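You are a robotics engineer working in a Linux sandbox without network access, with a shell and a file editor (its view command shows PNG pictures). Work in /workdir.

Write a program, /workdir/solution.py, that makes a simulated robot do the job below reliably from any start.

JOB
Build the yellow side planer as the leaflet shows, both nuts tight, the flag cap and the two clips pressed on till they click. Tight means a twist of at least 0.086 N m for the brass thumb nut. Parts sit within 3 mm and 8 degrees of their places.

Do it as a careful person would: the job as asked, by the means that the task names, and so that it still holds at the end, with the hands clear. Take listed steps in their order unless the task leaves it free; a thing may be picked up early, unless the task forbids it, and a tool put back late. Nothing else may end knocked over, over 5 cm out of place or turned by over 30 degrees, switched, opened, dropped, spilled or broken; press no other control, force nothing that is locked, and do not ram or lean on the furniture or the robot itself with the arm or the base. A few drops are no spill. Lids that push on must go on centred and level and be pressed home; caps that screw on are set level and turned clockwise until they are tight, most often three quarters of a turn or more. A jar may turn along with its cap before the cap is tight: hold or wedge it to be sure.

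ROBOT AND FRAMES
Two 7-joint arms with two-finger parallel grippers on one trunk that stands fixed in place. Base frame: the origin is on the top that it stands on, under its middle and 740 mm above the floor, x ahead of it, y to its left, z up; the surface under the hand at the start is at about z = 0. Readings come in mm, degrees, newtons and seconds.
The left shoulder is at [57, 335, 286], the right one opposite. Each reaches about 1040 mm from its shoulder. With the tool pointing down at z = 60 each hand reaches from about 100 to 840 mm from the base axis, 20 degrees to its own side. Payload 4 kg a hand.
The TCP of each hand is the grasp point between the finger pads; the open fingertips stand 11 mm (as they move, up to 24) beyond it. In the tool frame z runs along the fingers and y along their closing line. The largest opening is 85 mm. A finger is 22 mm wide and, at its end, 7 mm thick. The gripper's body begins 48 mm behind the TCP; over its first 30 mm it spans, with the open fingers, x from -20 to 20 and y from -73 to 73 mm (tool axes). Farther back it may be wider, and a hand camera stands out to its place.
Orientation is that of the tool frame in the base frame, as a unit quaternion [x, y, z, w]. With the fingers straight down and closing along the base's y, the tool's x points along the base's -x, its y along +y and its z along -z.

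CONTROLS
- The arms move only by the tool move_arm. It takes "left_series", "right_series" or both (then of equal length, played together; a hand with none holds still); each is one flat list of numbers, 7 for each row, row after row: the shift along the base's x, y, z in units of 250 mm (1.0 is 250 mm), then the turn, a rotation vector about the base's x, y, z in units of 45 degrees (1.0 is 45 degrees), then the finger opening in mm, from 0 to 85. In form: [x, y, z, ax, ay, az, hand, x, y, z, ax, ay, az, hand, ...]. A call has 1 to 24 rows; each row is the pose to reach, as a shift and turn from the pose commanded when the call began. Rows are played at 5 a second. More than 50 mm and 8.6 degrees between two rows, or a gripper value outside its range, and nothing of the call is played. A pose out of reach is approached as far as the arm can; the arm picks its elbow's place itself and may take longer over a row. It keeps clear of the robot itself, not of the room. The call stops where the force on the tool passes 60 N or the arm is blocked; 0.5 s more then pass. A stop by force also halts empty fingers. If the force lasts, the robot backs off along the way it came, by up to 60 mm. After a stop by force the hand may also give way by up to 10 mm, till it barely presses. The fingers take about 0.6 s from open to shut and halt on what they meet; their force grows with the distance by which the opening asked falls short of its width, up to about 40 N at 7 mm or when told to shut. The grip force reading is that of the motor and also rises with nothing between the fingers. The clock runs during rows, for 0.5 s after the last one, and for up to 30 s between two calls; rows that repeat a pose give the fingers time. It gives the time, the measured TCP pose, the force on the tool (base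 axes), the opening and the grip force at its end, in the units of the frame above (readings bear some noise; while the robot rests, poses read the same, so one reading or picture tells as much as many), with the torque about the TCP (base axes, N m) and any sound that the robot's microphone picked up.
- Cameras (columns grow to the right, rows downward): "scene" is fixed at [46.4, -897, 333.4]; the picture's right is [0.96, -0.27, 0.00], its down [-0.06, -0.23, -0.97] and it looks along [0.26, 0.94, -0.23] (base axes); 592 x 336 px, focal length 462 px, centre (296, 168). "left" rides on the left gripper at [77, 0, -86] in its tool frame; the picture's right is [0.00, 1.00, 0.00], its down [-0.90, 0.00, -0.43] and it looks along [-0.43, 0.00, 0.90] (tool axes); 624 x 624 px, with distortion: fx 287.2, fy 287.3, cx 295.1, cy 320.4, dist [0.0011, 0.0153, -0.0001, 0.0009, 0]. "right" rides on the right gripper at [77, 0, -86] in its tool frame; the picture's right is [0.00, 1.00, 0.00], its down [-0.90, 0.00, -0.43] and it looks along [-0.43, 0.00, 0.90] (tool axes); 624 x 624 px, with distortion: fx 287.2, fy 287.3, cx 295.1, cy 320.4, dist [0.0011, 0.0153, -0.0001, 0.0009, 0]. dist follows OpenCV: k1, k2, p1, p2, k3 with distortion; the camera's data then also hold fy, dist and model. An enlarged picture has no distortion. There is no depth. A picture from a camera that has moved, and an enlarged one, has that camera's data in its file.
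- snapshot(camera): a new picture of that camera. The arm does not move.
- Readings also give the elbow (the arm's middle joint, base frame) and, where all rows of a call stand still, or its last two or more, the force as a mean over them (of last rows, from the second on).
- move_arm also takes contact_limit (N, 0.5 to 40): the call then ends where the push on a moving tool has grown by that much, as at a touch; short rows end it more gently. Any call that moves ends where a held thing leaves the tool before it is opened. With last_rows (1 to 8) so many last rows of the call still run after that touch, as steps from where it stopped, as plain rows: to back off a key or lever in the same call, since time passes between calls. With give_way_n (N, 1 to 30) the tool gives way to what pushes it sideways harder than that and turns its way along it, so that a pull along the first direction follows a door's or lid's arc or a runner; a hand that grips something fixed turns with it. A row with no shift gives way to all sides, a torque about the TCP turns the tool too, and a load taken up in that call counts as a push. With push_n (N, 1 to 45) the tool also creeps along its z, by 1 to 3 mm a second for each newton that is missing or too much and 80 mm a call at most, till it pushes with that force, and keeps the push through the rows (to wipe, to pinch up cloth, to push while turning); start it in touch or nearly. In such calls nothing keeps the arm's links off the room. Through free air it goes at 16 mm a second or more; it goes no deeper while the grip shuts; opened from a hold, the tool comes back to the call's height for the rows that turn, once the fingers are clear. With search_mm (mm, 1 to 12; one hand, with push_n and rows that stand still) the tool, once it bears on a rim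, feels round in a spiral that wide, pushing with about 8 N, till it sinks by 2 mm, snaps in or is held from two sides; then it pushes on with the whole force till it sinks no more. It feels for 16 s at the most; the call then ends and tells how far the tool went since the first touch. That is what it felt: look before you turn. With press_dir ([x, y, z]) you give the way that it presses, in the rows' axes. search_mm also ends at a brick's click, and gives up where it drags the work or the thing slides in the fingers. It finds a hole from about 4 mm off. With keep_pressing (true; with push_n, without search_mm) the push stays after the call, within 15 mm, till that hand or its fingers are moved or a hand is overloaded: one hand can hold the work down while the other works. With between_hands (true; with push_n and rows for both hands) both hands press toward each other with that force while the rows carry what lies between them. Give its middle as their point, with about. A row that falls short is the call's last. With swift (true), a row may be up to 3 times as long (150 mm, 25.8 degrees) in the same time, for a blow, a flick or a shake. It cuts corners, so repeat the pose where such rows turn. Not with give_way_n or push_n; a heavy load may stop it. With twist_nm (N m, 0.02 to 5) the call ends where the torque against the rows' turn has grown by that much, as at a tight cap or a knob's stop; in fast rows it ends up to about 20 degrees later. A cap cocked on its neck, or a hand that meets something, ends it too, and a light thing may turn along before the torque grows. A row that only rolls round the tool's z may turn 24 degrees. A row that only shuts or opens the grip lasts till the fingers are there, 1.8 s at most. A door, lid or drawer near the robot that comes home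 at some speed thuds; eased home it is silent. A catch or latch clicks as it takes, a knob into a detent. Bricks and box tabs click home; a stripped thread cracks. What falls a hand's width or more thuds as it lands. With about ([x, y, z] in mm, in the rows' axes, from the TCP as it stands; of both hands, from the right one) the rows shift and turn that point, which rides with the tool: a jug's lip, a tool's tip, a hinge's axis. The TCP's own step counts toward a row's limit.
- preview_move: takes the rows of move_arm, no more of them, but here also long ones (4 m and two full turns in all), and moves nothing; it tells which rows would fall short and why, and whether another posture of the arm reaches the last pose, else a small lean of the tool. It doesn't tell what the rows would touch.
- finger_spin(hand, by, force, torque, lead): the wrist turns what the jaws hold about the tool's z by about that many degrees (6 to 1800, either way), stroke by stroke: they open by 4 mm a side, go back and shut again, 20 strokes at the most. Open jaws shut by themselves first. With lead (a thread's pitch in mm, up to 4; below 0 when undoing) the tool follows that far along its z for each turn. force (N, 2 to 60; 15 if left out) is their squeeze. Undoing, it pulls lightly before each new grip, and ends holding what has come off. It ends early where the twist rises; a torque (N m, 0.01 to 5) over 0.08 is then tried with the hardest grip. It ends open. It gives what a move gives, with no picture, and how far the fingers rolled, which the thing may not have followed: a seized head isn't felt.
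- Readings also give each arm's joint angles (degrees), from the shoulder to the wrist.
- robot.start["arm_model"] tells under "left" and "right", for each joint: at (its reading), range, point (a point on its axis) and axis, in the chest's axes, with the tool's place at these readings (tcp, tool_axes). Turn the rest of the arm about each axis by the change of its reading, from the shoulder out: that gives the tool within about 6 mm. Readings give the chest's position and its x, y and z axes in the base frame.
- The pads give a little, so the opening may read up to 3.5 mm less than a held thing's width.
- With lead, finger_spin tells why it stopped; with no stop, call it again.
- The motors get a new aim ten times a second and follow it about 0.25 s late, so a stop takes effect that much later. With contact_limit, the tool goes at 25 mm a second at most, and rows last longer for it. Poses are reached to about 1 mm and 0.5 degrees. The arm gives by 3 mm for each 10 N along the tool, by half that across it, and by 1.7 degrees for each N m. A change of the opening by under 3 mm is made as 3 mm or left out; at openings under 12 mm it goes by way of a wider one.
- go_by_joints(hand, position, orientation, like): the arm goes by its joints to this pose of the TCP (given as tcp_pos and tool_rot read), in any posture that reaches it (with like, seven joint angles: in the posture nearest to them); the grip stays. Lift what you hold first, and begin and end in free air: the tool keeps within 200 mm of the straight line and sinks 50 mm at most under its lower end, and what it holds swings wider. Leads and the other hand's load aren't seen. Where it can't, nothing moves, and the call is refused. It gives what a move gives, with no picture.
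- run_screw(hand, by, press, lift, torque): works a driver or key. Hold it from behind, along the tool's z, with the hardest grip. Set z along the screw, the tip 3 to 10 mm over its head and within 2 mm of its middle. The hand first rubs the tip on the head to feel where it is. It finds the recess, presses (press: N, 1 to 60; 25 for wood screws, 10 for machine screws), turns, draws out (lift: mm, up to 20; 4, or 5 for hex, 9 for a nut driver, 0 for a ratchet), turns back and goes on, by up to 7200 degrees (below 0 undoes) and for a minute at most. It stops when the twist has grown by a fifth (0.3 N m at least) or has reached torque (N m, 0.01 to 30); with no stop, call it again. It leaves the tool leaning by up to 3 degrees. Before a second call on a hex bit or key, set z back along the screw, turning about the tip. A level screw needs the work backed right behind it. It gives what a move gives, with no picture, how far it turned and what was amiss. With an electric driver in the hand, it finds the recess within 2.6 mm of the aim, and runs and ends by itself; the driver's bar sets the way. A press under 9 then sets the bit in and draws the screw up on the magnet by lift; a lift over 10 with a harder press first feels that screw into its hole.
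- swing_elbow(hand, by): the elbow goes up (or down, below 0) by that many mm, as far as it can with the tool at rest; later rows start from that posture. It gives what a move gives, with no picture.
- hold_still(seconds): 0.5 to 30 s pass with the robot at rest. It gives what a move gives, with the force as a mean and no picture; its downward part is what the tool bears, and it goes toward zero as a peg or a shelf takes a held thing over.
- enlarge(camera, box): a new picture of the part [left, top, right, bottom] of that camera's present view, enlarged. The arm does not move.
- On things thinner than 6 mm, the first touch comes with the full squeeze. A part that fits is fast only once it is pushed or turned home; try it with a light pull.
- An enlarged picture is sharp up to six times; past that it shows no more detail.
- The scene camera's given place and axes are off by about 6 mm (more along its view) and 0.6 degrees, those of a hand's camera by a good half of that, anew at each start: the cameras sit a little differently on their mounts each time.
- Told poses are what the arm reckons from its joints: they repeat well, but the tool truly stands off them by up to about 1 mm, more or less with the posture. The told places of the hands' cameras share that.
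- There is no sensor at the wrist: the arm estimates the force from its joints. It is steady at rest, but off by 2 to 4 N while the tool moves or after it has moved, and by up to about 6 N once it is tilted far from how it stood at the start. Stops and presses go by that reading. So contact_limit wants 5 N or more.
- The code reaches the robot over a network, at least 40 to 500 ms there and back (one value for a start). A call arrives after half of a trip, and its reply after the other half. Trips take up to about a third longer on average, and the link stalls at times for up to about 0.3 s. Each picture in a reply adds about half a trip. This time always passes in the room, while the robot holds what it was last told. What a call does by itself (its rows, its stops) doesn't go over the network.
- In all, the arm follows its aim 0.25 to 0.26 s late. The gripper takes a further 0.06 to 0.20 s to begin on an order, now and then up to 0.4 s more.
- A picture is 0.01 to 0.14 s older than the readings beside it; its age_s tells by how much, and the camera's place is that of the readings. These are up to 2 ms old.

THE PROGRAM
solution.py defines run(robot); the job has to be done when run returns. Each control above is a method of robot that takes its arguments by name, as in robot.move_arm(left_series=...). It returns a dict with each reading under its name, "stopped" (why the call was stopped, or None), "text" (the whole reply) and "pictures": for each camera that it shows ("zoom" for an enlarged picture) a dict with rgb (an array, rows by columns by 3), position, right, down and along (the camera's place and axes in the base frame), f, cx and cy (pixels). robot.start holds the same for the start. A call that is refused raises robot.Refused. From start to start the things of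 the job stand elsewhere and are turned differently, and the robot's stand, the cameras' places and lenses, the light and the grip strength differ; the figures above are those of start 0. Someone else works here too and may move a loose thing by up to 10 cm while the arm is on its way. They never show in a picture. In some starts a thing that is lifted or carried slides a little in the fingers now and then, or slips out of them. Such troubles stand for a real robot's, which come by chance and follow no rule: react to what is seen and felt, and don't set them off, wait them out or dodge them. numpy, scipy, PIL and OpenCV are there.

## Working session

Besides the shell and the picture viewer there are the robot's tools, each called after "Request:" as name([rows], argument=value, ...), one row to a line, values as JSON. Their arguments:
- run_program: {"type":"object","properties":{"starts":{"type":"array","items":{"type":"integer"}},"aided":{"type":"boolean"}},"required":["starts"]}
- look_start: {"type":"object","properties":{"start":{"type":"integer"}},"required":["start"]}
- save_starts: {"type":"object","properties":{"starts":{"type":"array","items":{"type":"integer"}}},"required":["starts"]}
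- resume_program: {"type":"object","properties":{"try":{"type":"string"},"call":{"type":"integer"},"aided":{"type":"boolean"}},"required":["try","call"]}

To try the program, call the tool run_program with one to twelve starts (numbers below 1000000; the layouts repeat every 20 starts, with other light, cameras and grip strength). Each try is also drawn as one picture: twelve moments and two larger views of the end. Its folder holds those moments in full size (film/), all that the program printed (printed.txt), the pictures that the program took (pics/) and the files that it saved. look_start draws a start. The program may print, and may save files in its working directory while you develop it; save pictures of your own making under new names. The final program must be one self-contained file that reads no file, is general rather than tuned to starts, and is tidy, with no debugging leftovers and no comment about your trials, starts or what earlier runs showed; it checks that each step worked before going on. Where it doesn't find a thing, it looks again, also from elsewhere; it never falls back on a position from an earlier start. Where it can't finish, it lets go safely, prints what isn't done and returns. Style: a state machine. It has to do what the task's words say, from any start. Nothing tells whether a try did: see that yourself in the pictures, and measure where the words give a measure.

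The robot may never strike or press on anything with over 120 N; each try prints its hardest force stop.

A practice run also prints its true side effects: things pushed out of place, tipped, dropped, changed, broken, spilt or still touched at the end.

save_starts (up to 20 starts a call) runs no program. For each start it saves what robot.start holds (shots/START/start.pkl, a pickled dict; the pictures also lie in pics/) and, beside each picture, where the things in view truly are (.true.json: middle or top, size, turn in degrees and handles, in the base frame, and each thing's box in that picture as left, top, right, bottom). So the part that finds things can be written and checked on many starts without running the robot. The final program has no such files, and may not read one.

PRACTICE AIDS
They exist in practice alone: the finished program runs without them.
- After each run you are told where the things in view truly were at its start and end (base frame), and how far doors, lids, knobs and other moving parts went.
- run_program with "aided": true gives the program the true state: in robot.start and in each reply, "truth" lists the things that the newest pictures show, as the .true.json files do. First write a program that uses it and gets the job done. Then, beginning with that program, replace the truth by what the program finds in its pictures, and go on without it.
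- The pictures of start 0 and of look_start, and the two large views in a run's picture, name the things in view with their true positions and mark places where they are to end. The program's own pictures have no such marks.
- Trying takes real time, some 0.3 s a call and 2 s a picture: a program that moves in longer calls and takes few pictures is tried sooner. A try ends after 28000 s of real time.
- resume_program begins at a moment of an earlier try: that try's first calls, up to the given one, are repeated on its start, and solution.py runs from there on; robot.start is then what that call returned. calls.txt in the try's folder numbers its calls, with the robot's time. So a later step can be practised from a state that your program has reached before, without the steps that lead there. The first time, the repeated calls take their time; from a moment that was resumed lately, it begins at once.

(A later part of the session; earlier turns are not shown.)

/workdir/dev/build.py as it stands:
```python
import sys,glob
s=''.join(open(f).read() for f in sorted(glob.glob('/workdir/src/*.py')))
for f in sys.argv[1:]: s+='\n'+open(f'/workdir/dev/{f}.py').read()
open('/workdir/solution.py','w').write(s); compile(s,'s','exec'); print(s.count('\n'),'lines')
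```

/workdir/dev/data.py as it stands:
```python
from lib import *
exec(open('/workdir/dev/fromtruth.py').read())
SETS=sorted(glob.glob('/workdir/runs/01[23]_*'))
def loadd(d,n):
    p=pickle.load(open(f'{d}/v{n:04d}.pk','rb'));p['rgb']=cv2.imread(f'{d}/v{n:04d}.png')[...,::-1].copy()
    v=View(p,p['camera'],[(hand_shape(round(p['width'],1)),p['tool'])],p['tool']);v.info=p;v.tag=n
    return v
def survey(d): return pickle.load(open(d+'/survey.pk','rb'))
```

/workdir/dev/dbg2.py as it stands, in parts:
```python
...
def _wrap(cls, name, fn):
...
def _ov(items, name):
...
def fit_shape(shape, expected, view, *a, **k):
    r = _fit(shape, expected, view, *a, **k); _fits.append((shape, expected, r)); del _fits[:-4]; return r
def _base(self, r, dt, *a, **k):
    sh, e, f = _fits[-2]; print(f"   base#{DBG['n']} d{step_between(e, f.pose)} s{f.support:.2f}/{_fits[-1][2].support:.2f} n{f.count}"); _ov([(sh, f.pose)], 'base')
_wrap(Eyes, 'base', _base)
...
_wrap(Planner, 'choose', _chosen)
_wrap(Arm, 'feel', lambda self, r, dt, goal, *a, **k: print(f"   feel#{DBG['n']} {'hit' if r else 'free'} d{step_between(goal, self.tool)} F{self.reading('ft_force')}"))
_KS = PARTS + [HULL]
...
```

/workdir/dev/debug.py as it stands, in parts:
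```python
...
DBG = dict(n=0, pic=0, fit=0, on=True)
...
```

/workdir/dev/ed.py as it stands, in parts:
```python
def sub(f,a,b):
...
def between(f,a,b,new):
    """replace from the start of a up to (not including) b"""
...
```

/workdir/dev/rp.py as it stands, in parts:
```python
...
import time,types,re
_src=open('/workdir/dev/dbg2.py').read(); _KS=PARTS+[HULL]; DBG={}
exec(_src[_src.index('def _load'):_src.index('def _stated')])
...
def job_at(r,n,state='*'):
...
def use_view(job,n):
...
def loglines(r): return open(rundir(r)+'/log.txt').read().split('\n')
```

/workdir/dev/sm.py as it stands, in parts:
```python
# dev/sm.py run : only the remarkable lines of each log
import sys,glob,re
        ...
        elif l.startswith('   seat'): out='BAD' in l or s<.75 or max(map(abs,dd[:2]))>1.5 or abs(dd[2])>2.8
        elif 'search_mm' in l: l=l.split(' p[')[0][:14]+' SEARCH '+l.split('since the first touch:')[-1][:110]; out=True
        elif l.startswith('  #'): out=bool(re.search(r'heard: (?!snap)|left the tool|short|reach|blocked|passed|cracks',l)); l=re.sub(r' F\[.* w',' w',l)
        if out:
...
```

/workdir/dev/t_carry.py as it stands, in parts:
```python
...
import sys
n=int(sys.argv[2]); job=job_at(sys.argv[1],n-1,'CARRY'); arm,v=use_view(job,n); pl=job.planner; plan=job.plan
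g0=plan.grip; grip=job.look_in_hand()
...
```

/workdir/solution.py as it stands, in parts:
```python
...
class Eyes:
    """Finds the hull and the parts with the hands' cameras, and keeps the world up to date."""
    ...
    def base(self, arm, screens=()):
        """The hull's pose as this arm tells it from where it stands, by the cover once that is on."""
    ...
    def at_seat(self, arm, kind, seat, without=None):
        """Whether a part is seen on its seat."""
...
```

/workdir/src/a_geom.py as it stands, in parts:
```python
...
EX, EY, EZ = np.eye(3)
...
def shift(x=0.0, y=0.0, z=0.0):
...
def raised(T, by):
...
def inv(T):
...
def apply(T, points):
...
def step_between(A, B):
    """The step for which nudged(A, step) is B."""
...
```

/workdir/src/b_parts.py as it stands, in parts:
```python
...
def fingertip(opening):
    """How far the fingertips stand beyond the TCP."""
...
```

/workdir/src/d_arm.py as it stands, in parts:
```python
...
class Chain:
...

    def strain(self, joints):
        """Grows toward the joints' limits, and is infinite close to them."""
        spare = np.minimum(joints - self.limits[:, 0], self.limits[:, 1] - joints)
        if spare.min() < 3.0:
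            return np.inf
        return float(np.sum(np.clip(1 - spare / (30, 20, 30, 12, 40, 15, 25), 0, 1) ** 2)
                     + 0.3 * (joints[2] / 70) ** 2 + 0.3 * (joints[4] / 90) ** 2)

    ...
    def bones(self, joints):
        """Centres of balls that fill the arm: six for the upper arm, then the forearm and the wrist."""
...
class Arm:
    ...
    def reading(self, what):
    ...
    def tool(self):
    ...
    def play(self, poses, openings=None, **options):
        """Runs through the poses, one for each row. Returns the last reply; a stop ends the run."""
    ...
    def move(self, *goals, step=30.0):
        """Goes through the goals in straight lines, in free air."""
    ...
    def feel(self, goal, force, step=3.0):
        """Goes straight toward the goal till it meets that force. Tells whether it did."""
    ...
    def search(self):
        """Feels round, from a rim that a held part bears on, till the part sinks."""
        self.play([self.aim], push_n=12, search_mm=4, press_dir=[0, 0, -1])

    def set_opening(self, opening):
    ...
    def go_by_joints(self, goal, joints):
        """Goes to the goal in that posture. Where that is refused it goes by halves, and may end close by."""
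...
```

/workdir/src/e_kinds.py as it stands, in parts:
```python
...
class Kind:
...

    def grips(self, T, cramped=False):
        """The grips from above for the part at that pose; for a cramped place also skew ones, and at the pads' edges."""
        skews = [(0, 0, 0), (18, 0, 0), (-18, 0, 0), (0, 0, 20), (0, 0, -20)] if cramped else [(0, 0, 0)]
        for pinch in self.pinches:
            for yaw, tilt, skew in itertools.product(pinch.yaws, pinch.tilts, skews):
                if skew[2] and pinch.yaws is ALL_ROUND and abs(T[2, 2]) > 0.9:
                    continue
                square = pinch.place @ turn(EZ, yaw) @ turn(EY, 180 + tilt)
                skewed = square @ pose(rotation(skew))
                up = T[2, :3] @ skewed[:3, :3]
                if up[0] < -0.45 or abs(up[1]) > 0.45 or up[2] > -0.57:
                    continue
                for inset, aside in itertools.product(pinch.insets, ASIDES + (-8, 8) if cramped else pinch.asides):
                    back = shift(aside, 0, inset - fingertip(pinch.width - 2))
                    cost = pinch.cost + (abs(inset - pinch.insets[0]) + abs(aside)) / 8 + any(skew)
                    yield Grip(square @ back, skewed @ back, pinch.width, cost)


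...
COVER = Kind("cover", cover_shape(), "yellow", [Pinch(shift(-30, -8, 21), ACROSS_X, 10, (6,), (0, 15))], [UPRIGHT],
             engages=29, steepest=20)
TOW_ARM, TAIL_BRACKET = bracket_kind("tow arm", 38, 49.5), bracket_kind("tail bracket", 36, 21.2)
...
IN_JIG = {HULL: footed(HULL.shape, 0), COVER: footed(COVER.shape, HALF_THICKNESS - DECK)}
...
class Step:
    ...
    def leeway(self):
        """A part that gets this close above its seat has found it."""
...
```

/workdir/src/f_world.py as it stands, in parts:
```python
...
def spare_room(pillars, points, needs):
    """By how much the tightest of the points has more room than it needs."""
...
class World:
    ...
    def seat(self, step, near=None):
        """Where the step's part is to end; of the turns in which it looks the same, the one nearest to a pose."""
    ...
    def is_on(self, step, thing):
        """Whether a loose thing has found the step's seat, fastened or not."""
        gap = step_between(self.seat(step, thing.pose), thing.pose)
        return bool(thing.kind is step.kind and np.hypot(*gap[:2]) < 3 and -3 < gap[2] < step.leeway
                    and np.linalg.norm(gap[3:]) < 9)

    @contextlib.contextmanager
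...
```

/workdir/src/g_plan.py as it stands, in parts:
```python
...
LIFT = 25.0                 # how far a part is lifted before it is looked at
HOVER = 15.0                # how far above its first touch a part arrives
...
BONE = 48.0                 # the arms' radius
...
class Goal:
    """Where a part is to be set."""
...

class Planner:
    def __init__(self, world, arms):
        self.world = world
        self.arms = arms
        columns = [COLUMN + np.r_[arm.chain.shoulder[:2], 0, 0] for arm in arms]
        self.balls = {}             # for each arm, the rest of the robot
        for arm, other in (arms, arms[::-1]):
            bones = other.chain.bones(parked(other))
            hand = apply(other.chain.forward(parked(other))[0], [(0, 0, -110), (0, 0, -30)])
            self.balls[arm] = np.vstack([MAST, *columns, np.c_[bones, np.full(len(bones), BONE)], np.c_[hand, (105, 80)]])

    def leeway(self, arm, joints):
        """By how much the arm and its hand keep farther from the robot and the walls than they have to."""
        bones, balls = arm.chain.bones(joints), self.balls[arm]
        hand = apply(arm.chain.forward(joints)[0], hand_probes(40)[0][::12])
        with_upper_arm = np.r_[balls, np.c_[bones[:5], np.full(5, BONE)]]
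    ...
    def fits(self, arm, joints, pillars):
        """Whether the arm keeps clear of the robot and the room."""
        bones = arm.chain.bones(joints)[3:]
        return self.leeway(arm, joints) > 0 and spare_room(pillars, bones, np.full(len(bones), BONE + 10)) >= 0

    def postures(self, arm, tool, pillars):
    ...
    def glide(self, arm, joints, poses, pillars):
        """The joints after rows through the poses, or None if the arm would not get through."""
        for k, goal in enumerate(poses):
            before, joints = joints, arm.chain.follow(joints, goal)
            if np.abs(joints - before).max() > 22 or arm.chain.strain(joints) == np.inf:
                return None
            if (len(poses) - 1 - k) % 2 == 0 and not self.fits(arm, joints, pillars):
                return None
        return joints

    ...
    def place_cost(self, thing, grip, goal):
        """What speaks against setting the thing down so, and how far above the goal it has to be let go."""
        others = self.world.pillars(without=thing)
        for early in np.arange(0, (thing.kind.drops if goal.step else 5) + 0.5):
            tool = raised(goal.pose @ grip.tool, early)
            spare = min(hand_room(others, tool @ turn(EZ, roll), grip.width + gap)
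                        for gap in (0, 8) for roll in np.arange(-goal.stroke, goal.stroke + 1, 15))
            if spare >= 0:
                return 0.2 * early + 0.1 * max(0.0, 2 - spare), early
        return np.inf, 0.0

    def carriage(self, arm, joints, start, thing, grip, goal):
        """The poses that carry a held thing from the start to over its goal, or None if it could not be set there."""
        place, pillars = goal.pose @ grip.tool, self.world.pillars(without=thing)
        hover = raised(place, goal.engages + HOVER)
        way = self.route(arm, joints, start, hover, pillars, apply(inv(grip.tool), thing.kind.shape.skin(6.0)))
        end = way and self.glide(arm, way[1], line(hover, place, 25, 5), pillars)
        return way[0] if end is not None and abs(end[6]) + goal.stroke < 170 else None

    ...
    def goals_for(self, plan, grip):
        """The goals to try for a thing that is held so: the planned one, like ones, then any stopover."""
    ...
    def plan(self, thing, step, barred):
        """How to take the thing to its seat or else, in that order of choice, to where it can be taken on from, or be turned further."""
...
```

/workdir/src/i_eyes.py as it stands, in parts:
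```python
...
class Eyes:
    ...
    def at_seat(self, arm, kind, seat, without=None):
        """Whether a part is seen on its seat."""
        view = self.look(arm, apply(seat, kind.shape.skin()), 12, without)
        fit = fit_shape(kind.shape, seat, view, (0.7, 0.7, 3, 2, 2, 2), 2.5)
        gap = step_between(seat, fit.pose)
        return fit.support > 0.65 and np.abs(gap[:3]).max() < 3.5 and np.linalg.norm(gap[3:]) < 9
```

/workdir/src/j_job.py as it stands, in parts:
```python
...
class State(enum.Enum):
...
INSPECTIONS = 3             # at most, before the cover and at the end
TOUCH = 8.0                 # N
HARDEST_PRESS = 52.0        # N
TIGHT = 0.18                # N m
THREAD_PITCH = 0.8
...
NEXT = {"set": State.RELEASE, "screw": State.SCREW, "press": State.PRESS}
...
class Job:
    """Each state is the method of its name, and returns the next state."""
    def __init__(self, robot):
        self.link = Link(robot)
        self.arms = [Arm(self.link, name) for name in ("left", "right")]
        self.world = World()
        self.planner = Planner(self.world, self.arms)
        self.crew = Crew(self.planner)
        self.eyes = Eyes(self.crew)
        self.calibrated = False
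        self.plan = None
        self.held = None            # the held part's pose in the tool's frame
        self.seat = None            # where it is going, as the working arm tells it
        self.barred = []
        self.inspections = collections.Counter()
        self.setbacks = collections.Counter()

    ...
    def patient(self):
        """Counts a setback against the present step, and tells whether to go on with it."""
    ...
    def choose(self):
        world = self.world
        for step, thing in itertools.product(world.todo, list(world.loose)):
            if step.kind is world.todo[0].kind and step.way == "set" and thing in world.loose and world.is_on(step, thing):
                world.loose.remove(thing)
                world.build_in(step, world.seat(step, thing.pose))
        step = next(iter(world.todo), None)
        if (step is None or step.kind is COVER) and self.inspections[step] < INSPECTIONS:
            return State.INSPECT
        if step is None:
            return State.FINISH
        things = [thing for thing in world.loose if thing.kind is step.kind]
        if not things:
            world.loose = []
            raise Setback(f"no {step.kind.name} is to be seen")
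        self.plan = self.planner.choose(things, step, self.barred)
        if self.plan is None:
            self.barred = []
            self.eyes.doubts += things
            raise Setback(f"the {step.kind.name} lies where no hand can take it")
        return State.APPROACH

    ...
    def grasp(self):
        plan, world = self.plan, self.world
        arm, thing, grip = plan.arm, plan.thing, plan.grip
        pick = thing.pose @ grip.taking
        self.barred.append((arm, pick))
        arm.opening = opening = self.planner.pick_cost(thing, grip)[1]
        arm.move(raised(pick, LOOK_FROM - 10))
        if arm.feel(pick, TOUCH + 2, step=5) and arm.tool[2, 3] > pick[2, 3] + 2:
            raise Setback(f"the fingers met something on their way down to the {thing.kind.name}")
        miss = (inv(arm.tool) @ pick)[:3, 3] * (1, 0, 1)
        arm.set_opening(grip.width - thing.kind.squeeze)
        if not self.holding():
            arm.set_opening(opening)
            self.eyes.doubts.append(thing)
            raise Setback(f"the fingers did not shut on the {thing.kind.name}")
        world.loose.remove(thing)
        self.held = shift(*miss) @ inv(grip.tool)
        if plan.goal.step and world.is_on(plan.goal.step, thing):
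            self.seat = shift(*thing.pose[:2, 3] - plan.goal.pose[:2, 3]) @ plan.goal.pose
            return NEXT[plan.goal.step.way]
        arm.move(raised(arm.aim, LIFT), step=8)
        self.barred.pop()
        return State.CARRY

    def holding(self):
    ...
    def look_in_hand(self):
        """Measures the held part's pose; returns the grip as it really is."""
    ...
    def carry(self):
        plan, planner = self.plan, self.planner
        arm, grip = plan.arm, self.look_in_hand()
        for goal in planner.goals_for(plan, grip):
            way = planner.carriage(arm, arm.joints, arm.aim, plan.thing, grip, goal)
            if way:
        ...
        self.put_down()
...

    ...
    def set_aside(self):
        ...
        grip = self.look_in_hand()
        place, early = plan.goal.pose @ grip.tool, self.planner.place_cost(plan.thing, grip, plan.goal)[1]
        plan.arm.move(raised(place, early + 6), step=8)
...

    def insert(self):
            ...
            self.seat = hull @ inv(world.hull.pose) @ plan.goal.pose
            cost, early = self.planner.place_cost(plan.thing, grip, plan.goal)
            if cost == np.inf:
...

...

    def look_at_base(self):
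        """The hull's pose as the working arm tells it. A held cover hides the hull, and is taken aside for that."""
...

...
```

```bash
cd /workdir && python3 - <<'EOF'
import sys; sys.path.insert(0,'dev')
from ed import *
# --- lenient planner
sub('src/g_plan.py','''class Planner:
    def __init__(self, world, arms):
        self.world = world
        self.arms = arms
''','''class Planner:
    """Finds grips and ways. With slack it keeps smaller margins: a part never sits in the fingers quite as planned."""

    def __init__(self, world, arms, slack=0):
        self.world = world
        self.arms = arms
        self.slack = slack
''')
sub('src/g_plan.py','''        bones = arm.chain.bones(joints)[3:]
        return self.leeway(arm, joints) > 0 and spare_room(pillars, bones, np.full(len(bones), BONE + 10)) >= 0
''','''        bones, give = arm.chain.bones(joints)[3:], 6 * self.slack
        return self.leeway(arm, joints) > -give and spare_room(pillars, bones, np.full(len(bones), BONE + 10 - give)) >= 0
''')
sub('src/g_plan.py','''            if np.abs(joints - before).max() > 22 or arm.chain.strain(joints) == np.inf:
''','''            if np.abs(joints - before).max() > 22 + 4 * self.slack or arm.chain.spare(joints).min() < 3.5 - 2 * self.slack:
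''')
sub('src/d_arm.py','''    def strain(self, joints):
        """Grows toward the joints' limits, and is infinite close to them."""
        spare = np.minimum(joints - self.limits[:, 0], self.limits[:, 1] - joints)
''','''    def spare(self, joints):
        return np.minimum(joints - self.limits[:, 0], self.limits[:, 1] - joints)

    def strain(self, joints):
        """Grows toward the joints' limits, and is infinite close to them."""
        spare = self.spare(joints)
''')
sub('src/g_plan.py','''            if spare >= 0:
                return 0.2 * early + 0.1 * max(0.0, 2 - spare), early
        return np.inf, 0.0
''','''            if spare >= 0:
                return 0.2 * early + 0.1 * max(0.0, 2 - spare), early
        return (2.0, early) if spare >= -0.8 * self.slack else (np.inf, 0.0)
''')
sub('src/g_plan.py','''abs(end[6]) + goal.stroke < 170 else None''','''abs(end[6]) + goal.stroke < 168 + 4 * self.slack else None''')
sub('src/j_job.py','''        self.planner = Planner(self.world, self.arms)
''','''        self.planner = Planner(self.world, self.arms)
        self.router = Planner(self.world, self.arms, slack=1)
''')
sub('src/j_job.py','''        arm.move(raised(arm.aim, LIFT), step=8)
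        self.barred.pop()
        return State.CARRY
''','''        arm.move(raised(arm.aim, LIFT), step=8)
        return State.CARRY
''')
sub('src/j_job.py','''        plan, planner = self.plan, self.planner
        arm, grip = plan.arm, self.look_in_hand()
        for goal in planner.goals_for(plan, grip):
            way = planner.carriage(''','''        plan = self.plan
        arm, grip = plan.arm, self.look_in_hand()
        for goal in self.router.goals_for(plan, grip):
            way = self.router.carriage(''')
sub('src/j_job.py','''self.planner.place_cost(plan.thing, grip, plan.goal)[1]''','''self.router.place_cost(plan.thing, grip, plan.goal)[1]''')
between('src/j_job.py','''            cost, early = self.planner.place_cost(plan.thing, grip, plan.goal)''','''    def look_at_base(self):''','''            cost, early = self.router.place_cost(plan.thing, grip, plan.goal)
            if cost == np.inf:
                break
            place = self.seat @ grip.tool
            across = place[:3, 1] * (1, 1, 0)
            place = shift(*offset[0] * np.cross(across, EZ) + offset[1] * across) @ place
            arm.move(raised(place, kind.engages + HOVER), raised(place, kind.engages + 4), step=8)
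            if self.lower(raised(place, early or -kind.overshoot), early):
                return NEXT[step.way]
            arm.move(raised(arm.aim, place[2, 3] - arm.aim[2, 3] + kind.engages + HOVER), step=8)
        print(f"INSERT: the {kind.name} did not go on; it is taken anew")
        plan.goal = Goal(plan.thing.pose)
        return State.CARRY if self.patient() else State.FINISH

    def lower(self, goal, early):
        """Lowers the held part gently, then firmly, then feeling round. Tells whether it has found its seat."""
        arm, kind, step = self.plan.arm, self.plan.thing.kind, self.plan.goal.step
        centred = np.hypot(*apply(inv(self.held), (0, 0, fingertip(arm.width) - 5))[:2]) < 12
        enough = max(step.leeway, kind.drops + 1.2)
        arm.feel(goal, TOUCH)
        height = self.height()
        if height > step.leeway + early and not kind.soft and (centred or height < kind.engages - 4):
            arm.feel(goal, FIRM if centred else 0.75 * FIRM)
            height = self.height()
        if height > enough and centred and not kind.soft:
            arm.search()
            height = self.height()
        return height <= enough

    def height(self):
        """How far above its seat the held part is seen; infinite if it is askew."""
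        self.look_in_hand()
        T = self.plan.arm.tool @ self.held
        return self.plan.thing.kind.height(T, self.seat) if np.linalg.norm(step_between(self.seat, T)[3:]) < 6 else np.inf

''')
sub('src/j_job.py','''TOUCH = 8.0                 # N
HARDEST_PRESS = 52.0        # N
''','''TOUCH, FIRM, HARDEST_PRESS = 8.0, 18.0, 52.0        # N
''')
sub('src/e_kinds.py','''    def grips(self, T, cramped=False):''','''    def height(self, T, seat):
        """How far the part at that pose is above its seat; a raised corner of its body counts, too."""
        corners = self.shape.solids[0].corners
        return max(T[2, 3] - seat[2, 3], (apply(T, corners) - apply(seat, corners))[:, 2].max() - 1)

    def grips(self, T, cramped=False):''')
sub('src/e_kinds.py','''             engages=29, steepest=20)''','''             engages=29, drops=18, steepest=20)''')
sub('src/f_world.py','''        gap = step_between(self.seat(step, thing.pose), thing.pose)
        return bool(thing.kind is step.kind and np.hypot(*gap[:2]) < 3 and -3 < gap[2] < step.leeway
                    and np.linalg.norm(gap[3:]) < 9)
''','''        seat = self.seat(step, thing.pose)
        gap = step_between(seat, thing.pose)
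        return bool(thing.kind is step.kind and np.hypot(*gap[:2]) < 3 and np.linalg.norm(gap[3:]) < 9
                    and -3 < thing.kind.height(thing.pose, seat) < step.leeway)
''')
sub('src/i_eyes.py','''        return fit.support > 0.65 and np.abs(gap[:3]).max() < 3.5 and np.linalg.norm(gap[3:]) < 9''','''        return fit.support > 0.65 and max(*np.abs(gap[:3]), kind.height(fit.pose, seat)) < 3.5 and np.linalg.norm(gap[3:]) < 9''')
sub('src/d_arm.py','''        self.play([self.aim], push_n=12, search_mm=4, press_dir=[0, 0, -1])
''','''        if not self.play([self.aim], push_n=12, search_mm=4, press_dir=[0, 0, -1])["stopped"]:
            self.go_by_joints(self.tool, self.joints)       # takes the load off
''')
sub('dev/dbg2.py','''    sh, e, f = _fits[-2]; print(f"   base#{DBG['n']} d{step_between(e, f.pose)} s{f.support:.2f}/{_fits[-1][2].support:.2f} n{f.count}"); _ov([(sh, f.pose)], 'base')''','''    L = [x for x in _fits if x[0] in IN_JIG.values()]; sh, e, f0 = L[0]; f = max((x[2] for x in L), key=lambda f: f.support + .02 * (f is f0)); _fits.clear()
    print(f"   base#{DBG['n']} d{step_between(e, f.pose)} s{f.support:.2f}/{f0.support:.2f} n{f.count}"); _ov([(sh, f.pose)], 'base')''')
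sub('dev/dbg2.py','del _fits[:-4]','del _fits[:-12]')
sub('dev/dbg2.py','''_wrap(Arm, 'feel',''','''_wrap(Job, 'lower', lambda self, r, dt, goal, early: print(f"   lower#{DBG['n']} {'ok' if r else 'MISS'} h{self.plan.thing.kind.height(self.plan.arm.tool @ self.held, self.seat):.1f} e{early:.0f}"))
_wrap(Arm, 'feel',''')
sub('dev/sm.py','''        elif 'search_mm' in l:''','''        elif l.startswith('   lower'): out='MISS' in l
        elif 'search_mm' in l:''')
sub('dev/sm.py','''r'heard: (?!snap)|''','''r"contact_limit': 1[38]|heard: (?!snap)|''')
sub('dev/sm.py','''passed|cracks',l''','''passed|cracks",l''')
EOF
cat > dev/exp9.py <<'EOF'
RESUME='/workdir/runs/019_start25/s0061_INSERT.pk'
def _insert(self):
    arm=self.plan.arm; arm.aim=arm.tool
    print('start',arm.tool[:3,3],arm.reading('ft_force'))
    try: arm.go_by_joints(arm.tool,arm.joints)
    except Setback as e: print(e)
    print(self.link.readings['text'][-600:])
    arm.set_opening(24); g=raised(arm.aim,45); arm.move(g); print('after',step_between(g,arm.tool))
    return State.END
Job.insert = _insert
EOF
python3 dev/build.py debug dbg2 exp9; sed -n 66,70p runs/019_start25/calls.txt | cut -c1-200
```

```text
2326 lines
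66 228.6 s enlarge
67 246.8 s move_arm
68 247.1 s enlarge
69 248.9 s move_arm
70 250.5 s move_arm
```

Request:
resume_program(try="019_start25", call=67)

```text
start 25: the program ran to its end; ended at 251 s after 3 calls; force stops 0; side effects: none; picture: runs/020_start25/film.png
truly, at the start (base frame, mm): ballast slug middle [384.0, 283.0, 27.0], turned 97.0 degrees; ballast slug middle [180.0, 300.0, 9.0], turned -161.0 degrees; ballast slug middle [355.0, 204.0, 27.0], turned -2.0 degrees; ballast slug middle [242.0, 319.0, 27.0], turned 128.0 degrees; short foam float middle [151.0, 186.0, 9.0], turned 10.0 degrees; long foam float middle [258.0, 198.0, 27.0], turned -179.0 degrees; planer cover middle [455.0, 255.0, 33.0], turned -90.0 degrees; tow arm middle [479.0, -161.0, 48.0], turned -73.0 degrees; tail bracket middle [494.0, -247.0, 34.0], turned -165.0 degrees; strike flag middle [376.0, -244.0, 31.0], turned -180.0 degrees; red release clip middle [237.0, -49.0, 25.0], turned -130.0 degrees; blue release clip middle [149.0, -337.0, 7.0], turned 162.0 degrees; brass thumb nut middle [448.0, -18.0, 25.0], turned 57.0 degrees; brass thumb nut middle [183.0, -94.0, 7.0], turned -51.0 degrees; flag cap middle [201.0, -247.0, 6.0], turned -35.0 degrees; planer hull middle [330.0, 10.0, 39.0], turned -90.0 degrees
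truly, at the end (base frame, mm): ballast slug middle [298.0, -77.0, 31.0], turned 98.0 degrees; ballast slug middle [180.0, 300.0, 9.0], turned -161.0 degrees; ballast slug middle [355.0, 205.0, 27.0], turned -2.0 degrees; ballast slug middle [242.0, 320.0, 27.0], turned 128.0 degrees; short foam float middle [151.0, 186.0, 9.0], turned 10.0 degrees; long foam float middle [258.0, 199.0, 27.0], turned -179.0 degrees; planer cover middle [455.0, 255.0, 33.0], turned -90.0 degrees; tow arm middle [479.0, -161.0, 48.0], turned -73.0 degrees; tail bracket middle [494.0, -246.0, 34.0], turned -166.0 degrees; strike flag middle [376.0, -243.0, 31.0], turned 180.0 degrees; red release clip middle [237.0, -48.0, 25.0], turned -130.0 degrees; blue release clip middle [149.0, -337.0, 7.0], turned 162.0 degrees; brass thumb nut middle [448.0, -18.0, 25.0], turned 57.0 degrees; brass thumb nut middle [183.0, -94.0, 7.0], turned -51.0 degrees; flag cap middle [201.0, -247.0, 6.0], turned -35.0 degrees; planer hull middle [330.0, 12.0, 39.0], turned -91.0 degrees
calls 64 pics 0 real 6s cpu 1s
```

```bash
cd /workdir && cat runs/020_start25/log.txt | cut -c1-300
```

```text
start [298.1 -76.9  56.5] [-10.1  -3.3   9.4]
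  #62 t248 go_by_ l  p[298.4 -76.5  58.4] F[-3.9 -0.8  2.1] M[-0.13, -0.71, 0.19] w14.8 g31.0 dq[ 0.1  0.   0.   0.1  0.  -0.1  0. ] 
ft_force: [-3.9, -0.8, 2.1]
left_moment: [-0.13, -0.71, 0.19]
left_grip_width: 14.8
left_finger_force: 31.0
left_joint angles: [59.0, 39.8, 0.8, 100.3, -3.2, 40.0, -72.9]
left_elbow: [204.0, 101.9, 609.1]
right_tcp_pos: [254.2, -560.0, 526.5]
right_tool_rot: [0.9, -0.421, 0.102, 0.047]
right_ft_force: [0.2, -0.4, -1.2]
right_moment: [-0.05, -0.47, -0.07]
right_grip_width: 85.3
right_finger_force: 0.0
right_joint angles: [-45.4, -7.8, 3.6, 74.3, 0.7, 100.6, -0.9]
right_elbow: [15.9, -292.9, 702.9]
chest position: [0.1, -0.1, 285.9]
chest axes: [[1.0, 0.0, 0.0], [0.0, 1.0, 0.0], [0.0, 0.0, 1.0]]
  #63 t249 move_a1 l  p[298.4 -76.4  58.3] F[-3.9 -0.5  1.6] M[-0.11, -0.72, 0.18] w23.8 g0.0  
  #64 t250 move_a2 l  p[298.  -76.  103.8] F[-3.2 -1.4 -1.4] M[0.2, -0.53, -0.07] w23.8 g0.0  
after [-0.3  0.4  0.4  0.  -0.1  0. ]
```

```bash
cd /workdir && df -h . | tail -1; du -sh runs/019_start0; python3 dev/build.py debug dbg2 && cat > dev/t_seat.py <<'EOF'
from rp import *
import sys
fits=[];_f=fit_shape
G=Eyes.base.__globals__
def ff(*a,**k): r=_f(*a,**k); fits.append(r); return r
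G['fit_shape']=ff
for r in sys.argv[1:]:
  out=[]
  for l in loglines(r):
    m=re.match(r'   seat#(\d+) ',l)
    if not m: continue
    n=int(m[1]); job=job_at(r,n-1)
    if job.state.name!='RELEASE' or job.plan.goal.step.way!='set': continue
    arm,v=use_view(job,n); k=job.plan.thing.kind
    ok=job.eyes.at_seat(arm,k,job.seat); out.append(f"{k.name[:6]} {'' if ok else 'BAD'}{k.height(fits[-1].pose,job.seat):.1f}/{fits[-1].support:.2f}")
  print(r,'; '.join(out))
EOF
python3 dev/t_seat.py 019_start0 019_start21 019_start24 019_start25; sed -i 's/pl=job.planner/pl=job.router/' dev/t_carry.py; python3 dev/t_carry.py 019_start0 464 | grep -E "carriage|room"; python3 -m pyflakes solution.py 2>&1 | head
```

```text
/dev/vda        252G  4.5G   77G   6% /
177M	runs/019_start0
2315 lines
019_start0 slug 1.1/0.94; slug 0.3/0.93; slug -0.0/0.93; slug 0.9/0.94; long f 0.7/1.00; short  0.5/0.99; cover -1.4/0.96; tow ar -0.1/0.93; tail b 0.6/0.98; flag -1.5/0.92
019_start21 slug 0.9/0.92; slug 0.1/0.93; slug 0.6/0.92; slug -0.2/0.92; long f 0.1/0.99; short  0.2/1.00; cover -1.0/0.96; tow ar -0.1/0.98; tail b 0.4/0.97
019_start24 slug 0.1/0.95; slug -0.1/0.92; slug 1.1/0.94; slug 0.8/0.94; long f 0.5/1.00; short  0.4/0.99; cover -0.9/0.95; tow ar 0.7/0.99; tail b 0.5/0.98; flag 0.3/0.82
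019_start25 slug 0.8/0.93; slug 1.2/0.94; slug -0.8/0.88; slug 0.1/0.90; long f BAD9.4/0.82; long f 1.0/0.99; short  -0.3/0.99; cover -1.1/0.95; tow ar 0.3/0.95; tail b 0.2/0.98; flag -1.2/0.92
room [4.0, 4.0] (np.float64(0.0), np.float64(0.0)) 60.00000000000006
carriage True [  44.8   37.7   38.5  133.6    7.8   33.9 -126.5] [  44.66   38.03   38.13  133.87    7.95   33.27 -127.08]
room [4.0, 4.0] (np.float64(0.0), np.float64(0.0)) 60.214448625055
carriage True [  44.8   37.7   38.5  133.6    7.8   33.9 -126.5] [  44.66   38.03   38.13  133.87    7.95   33.27 -127.08]
python3.13: No module named pyflakes
```

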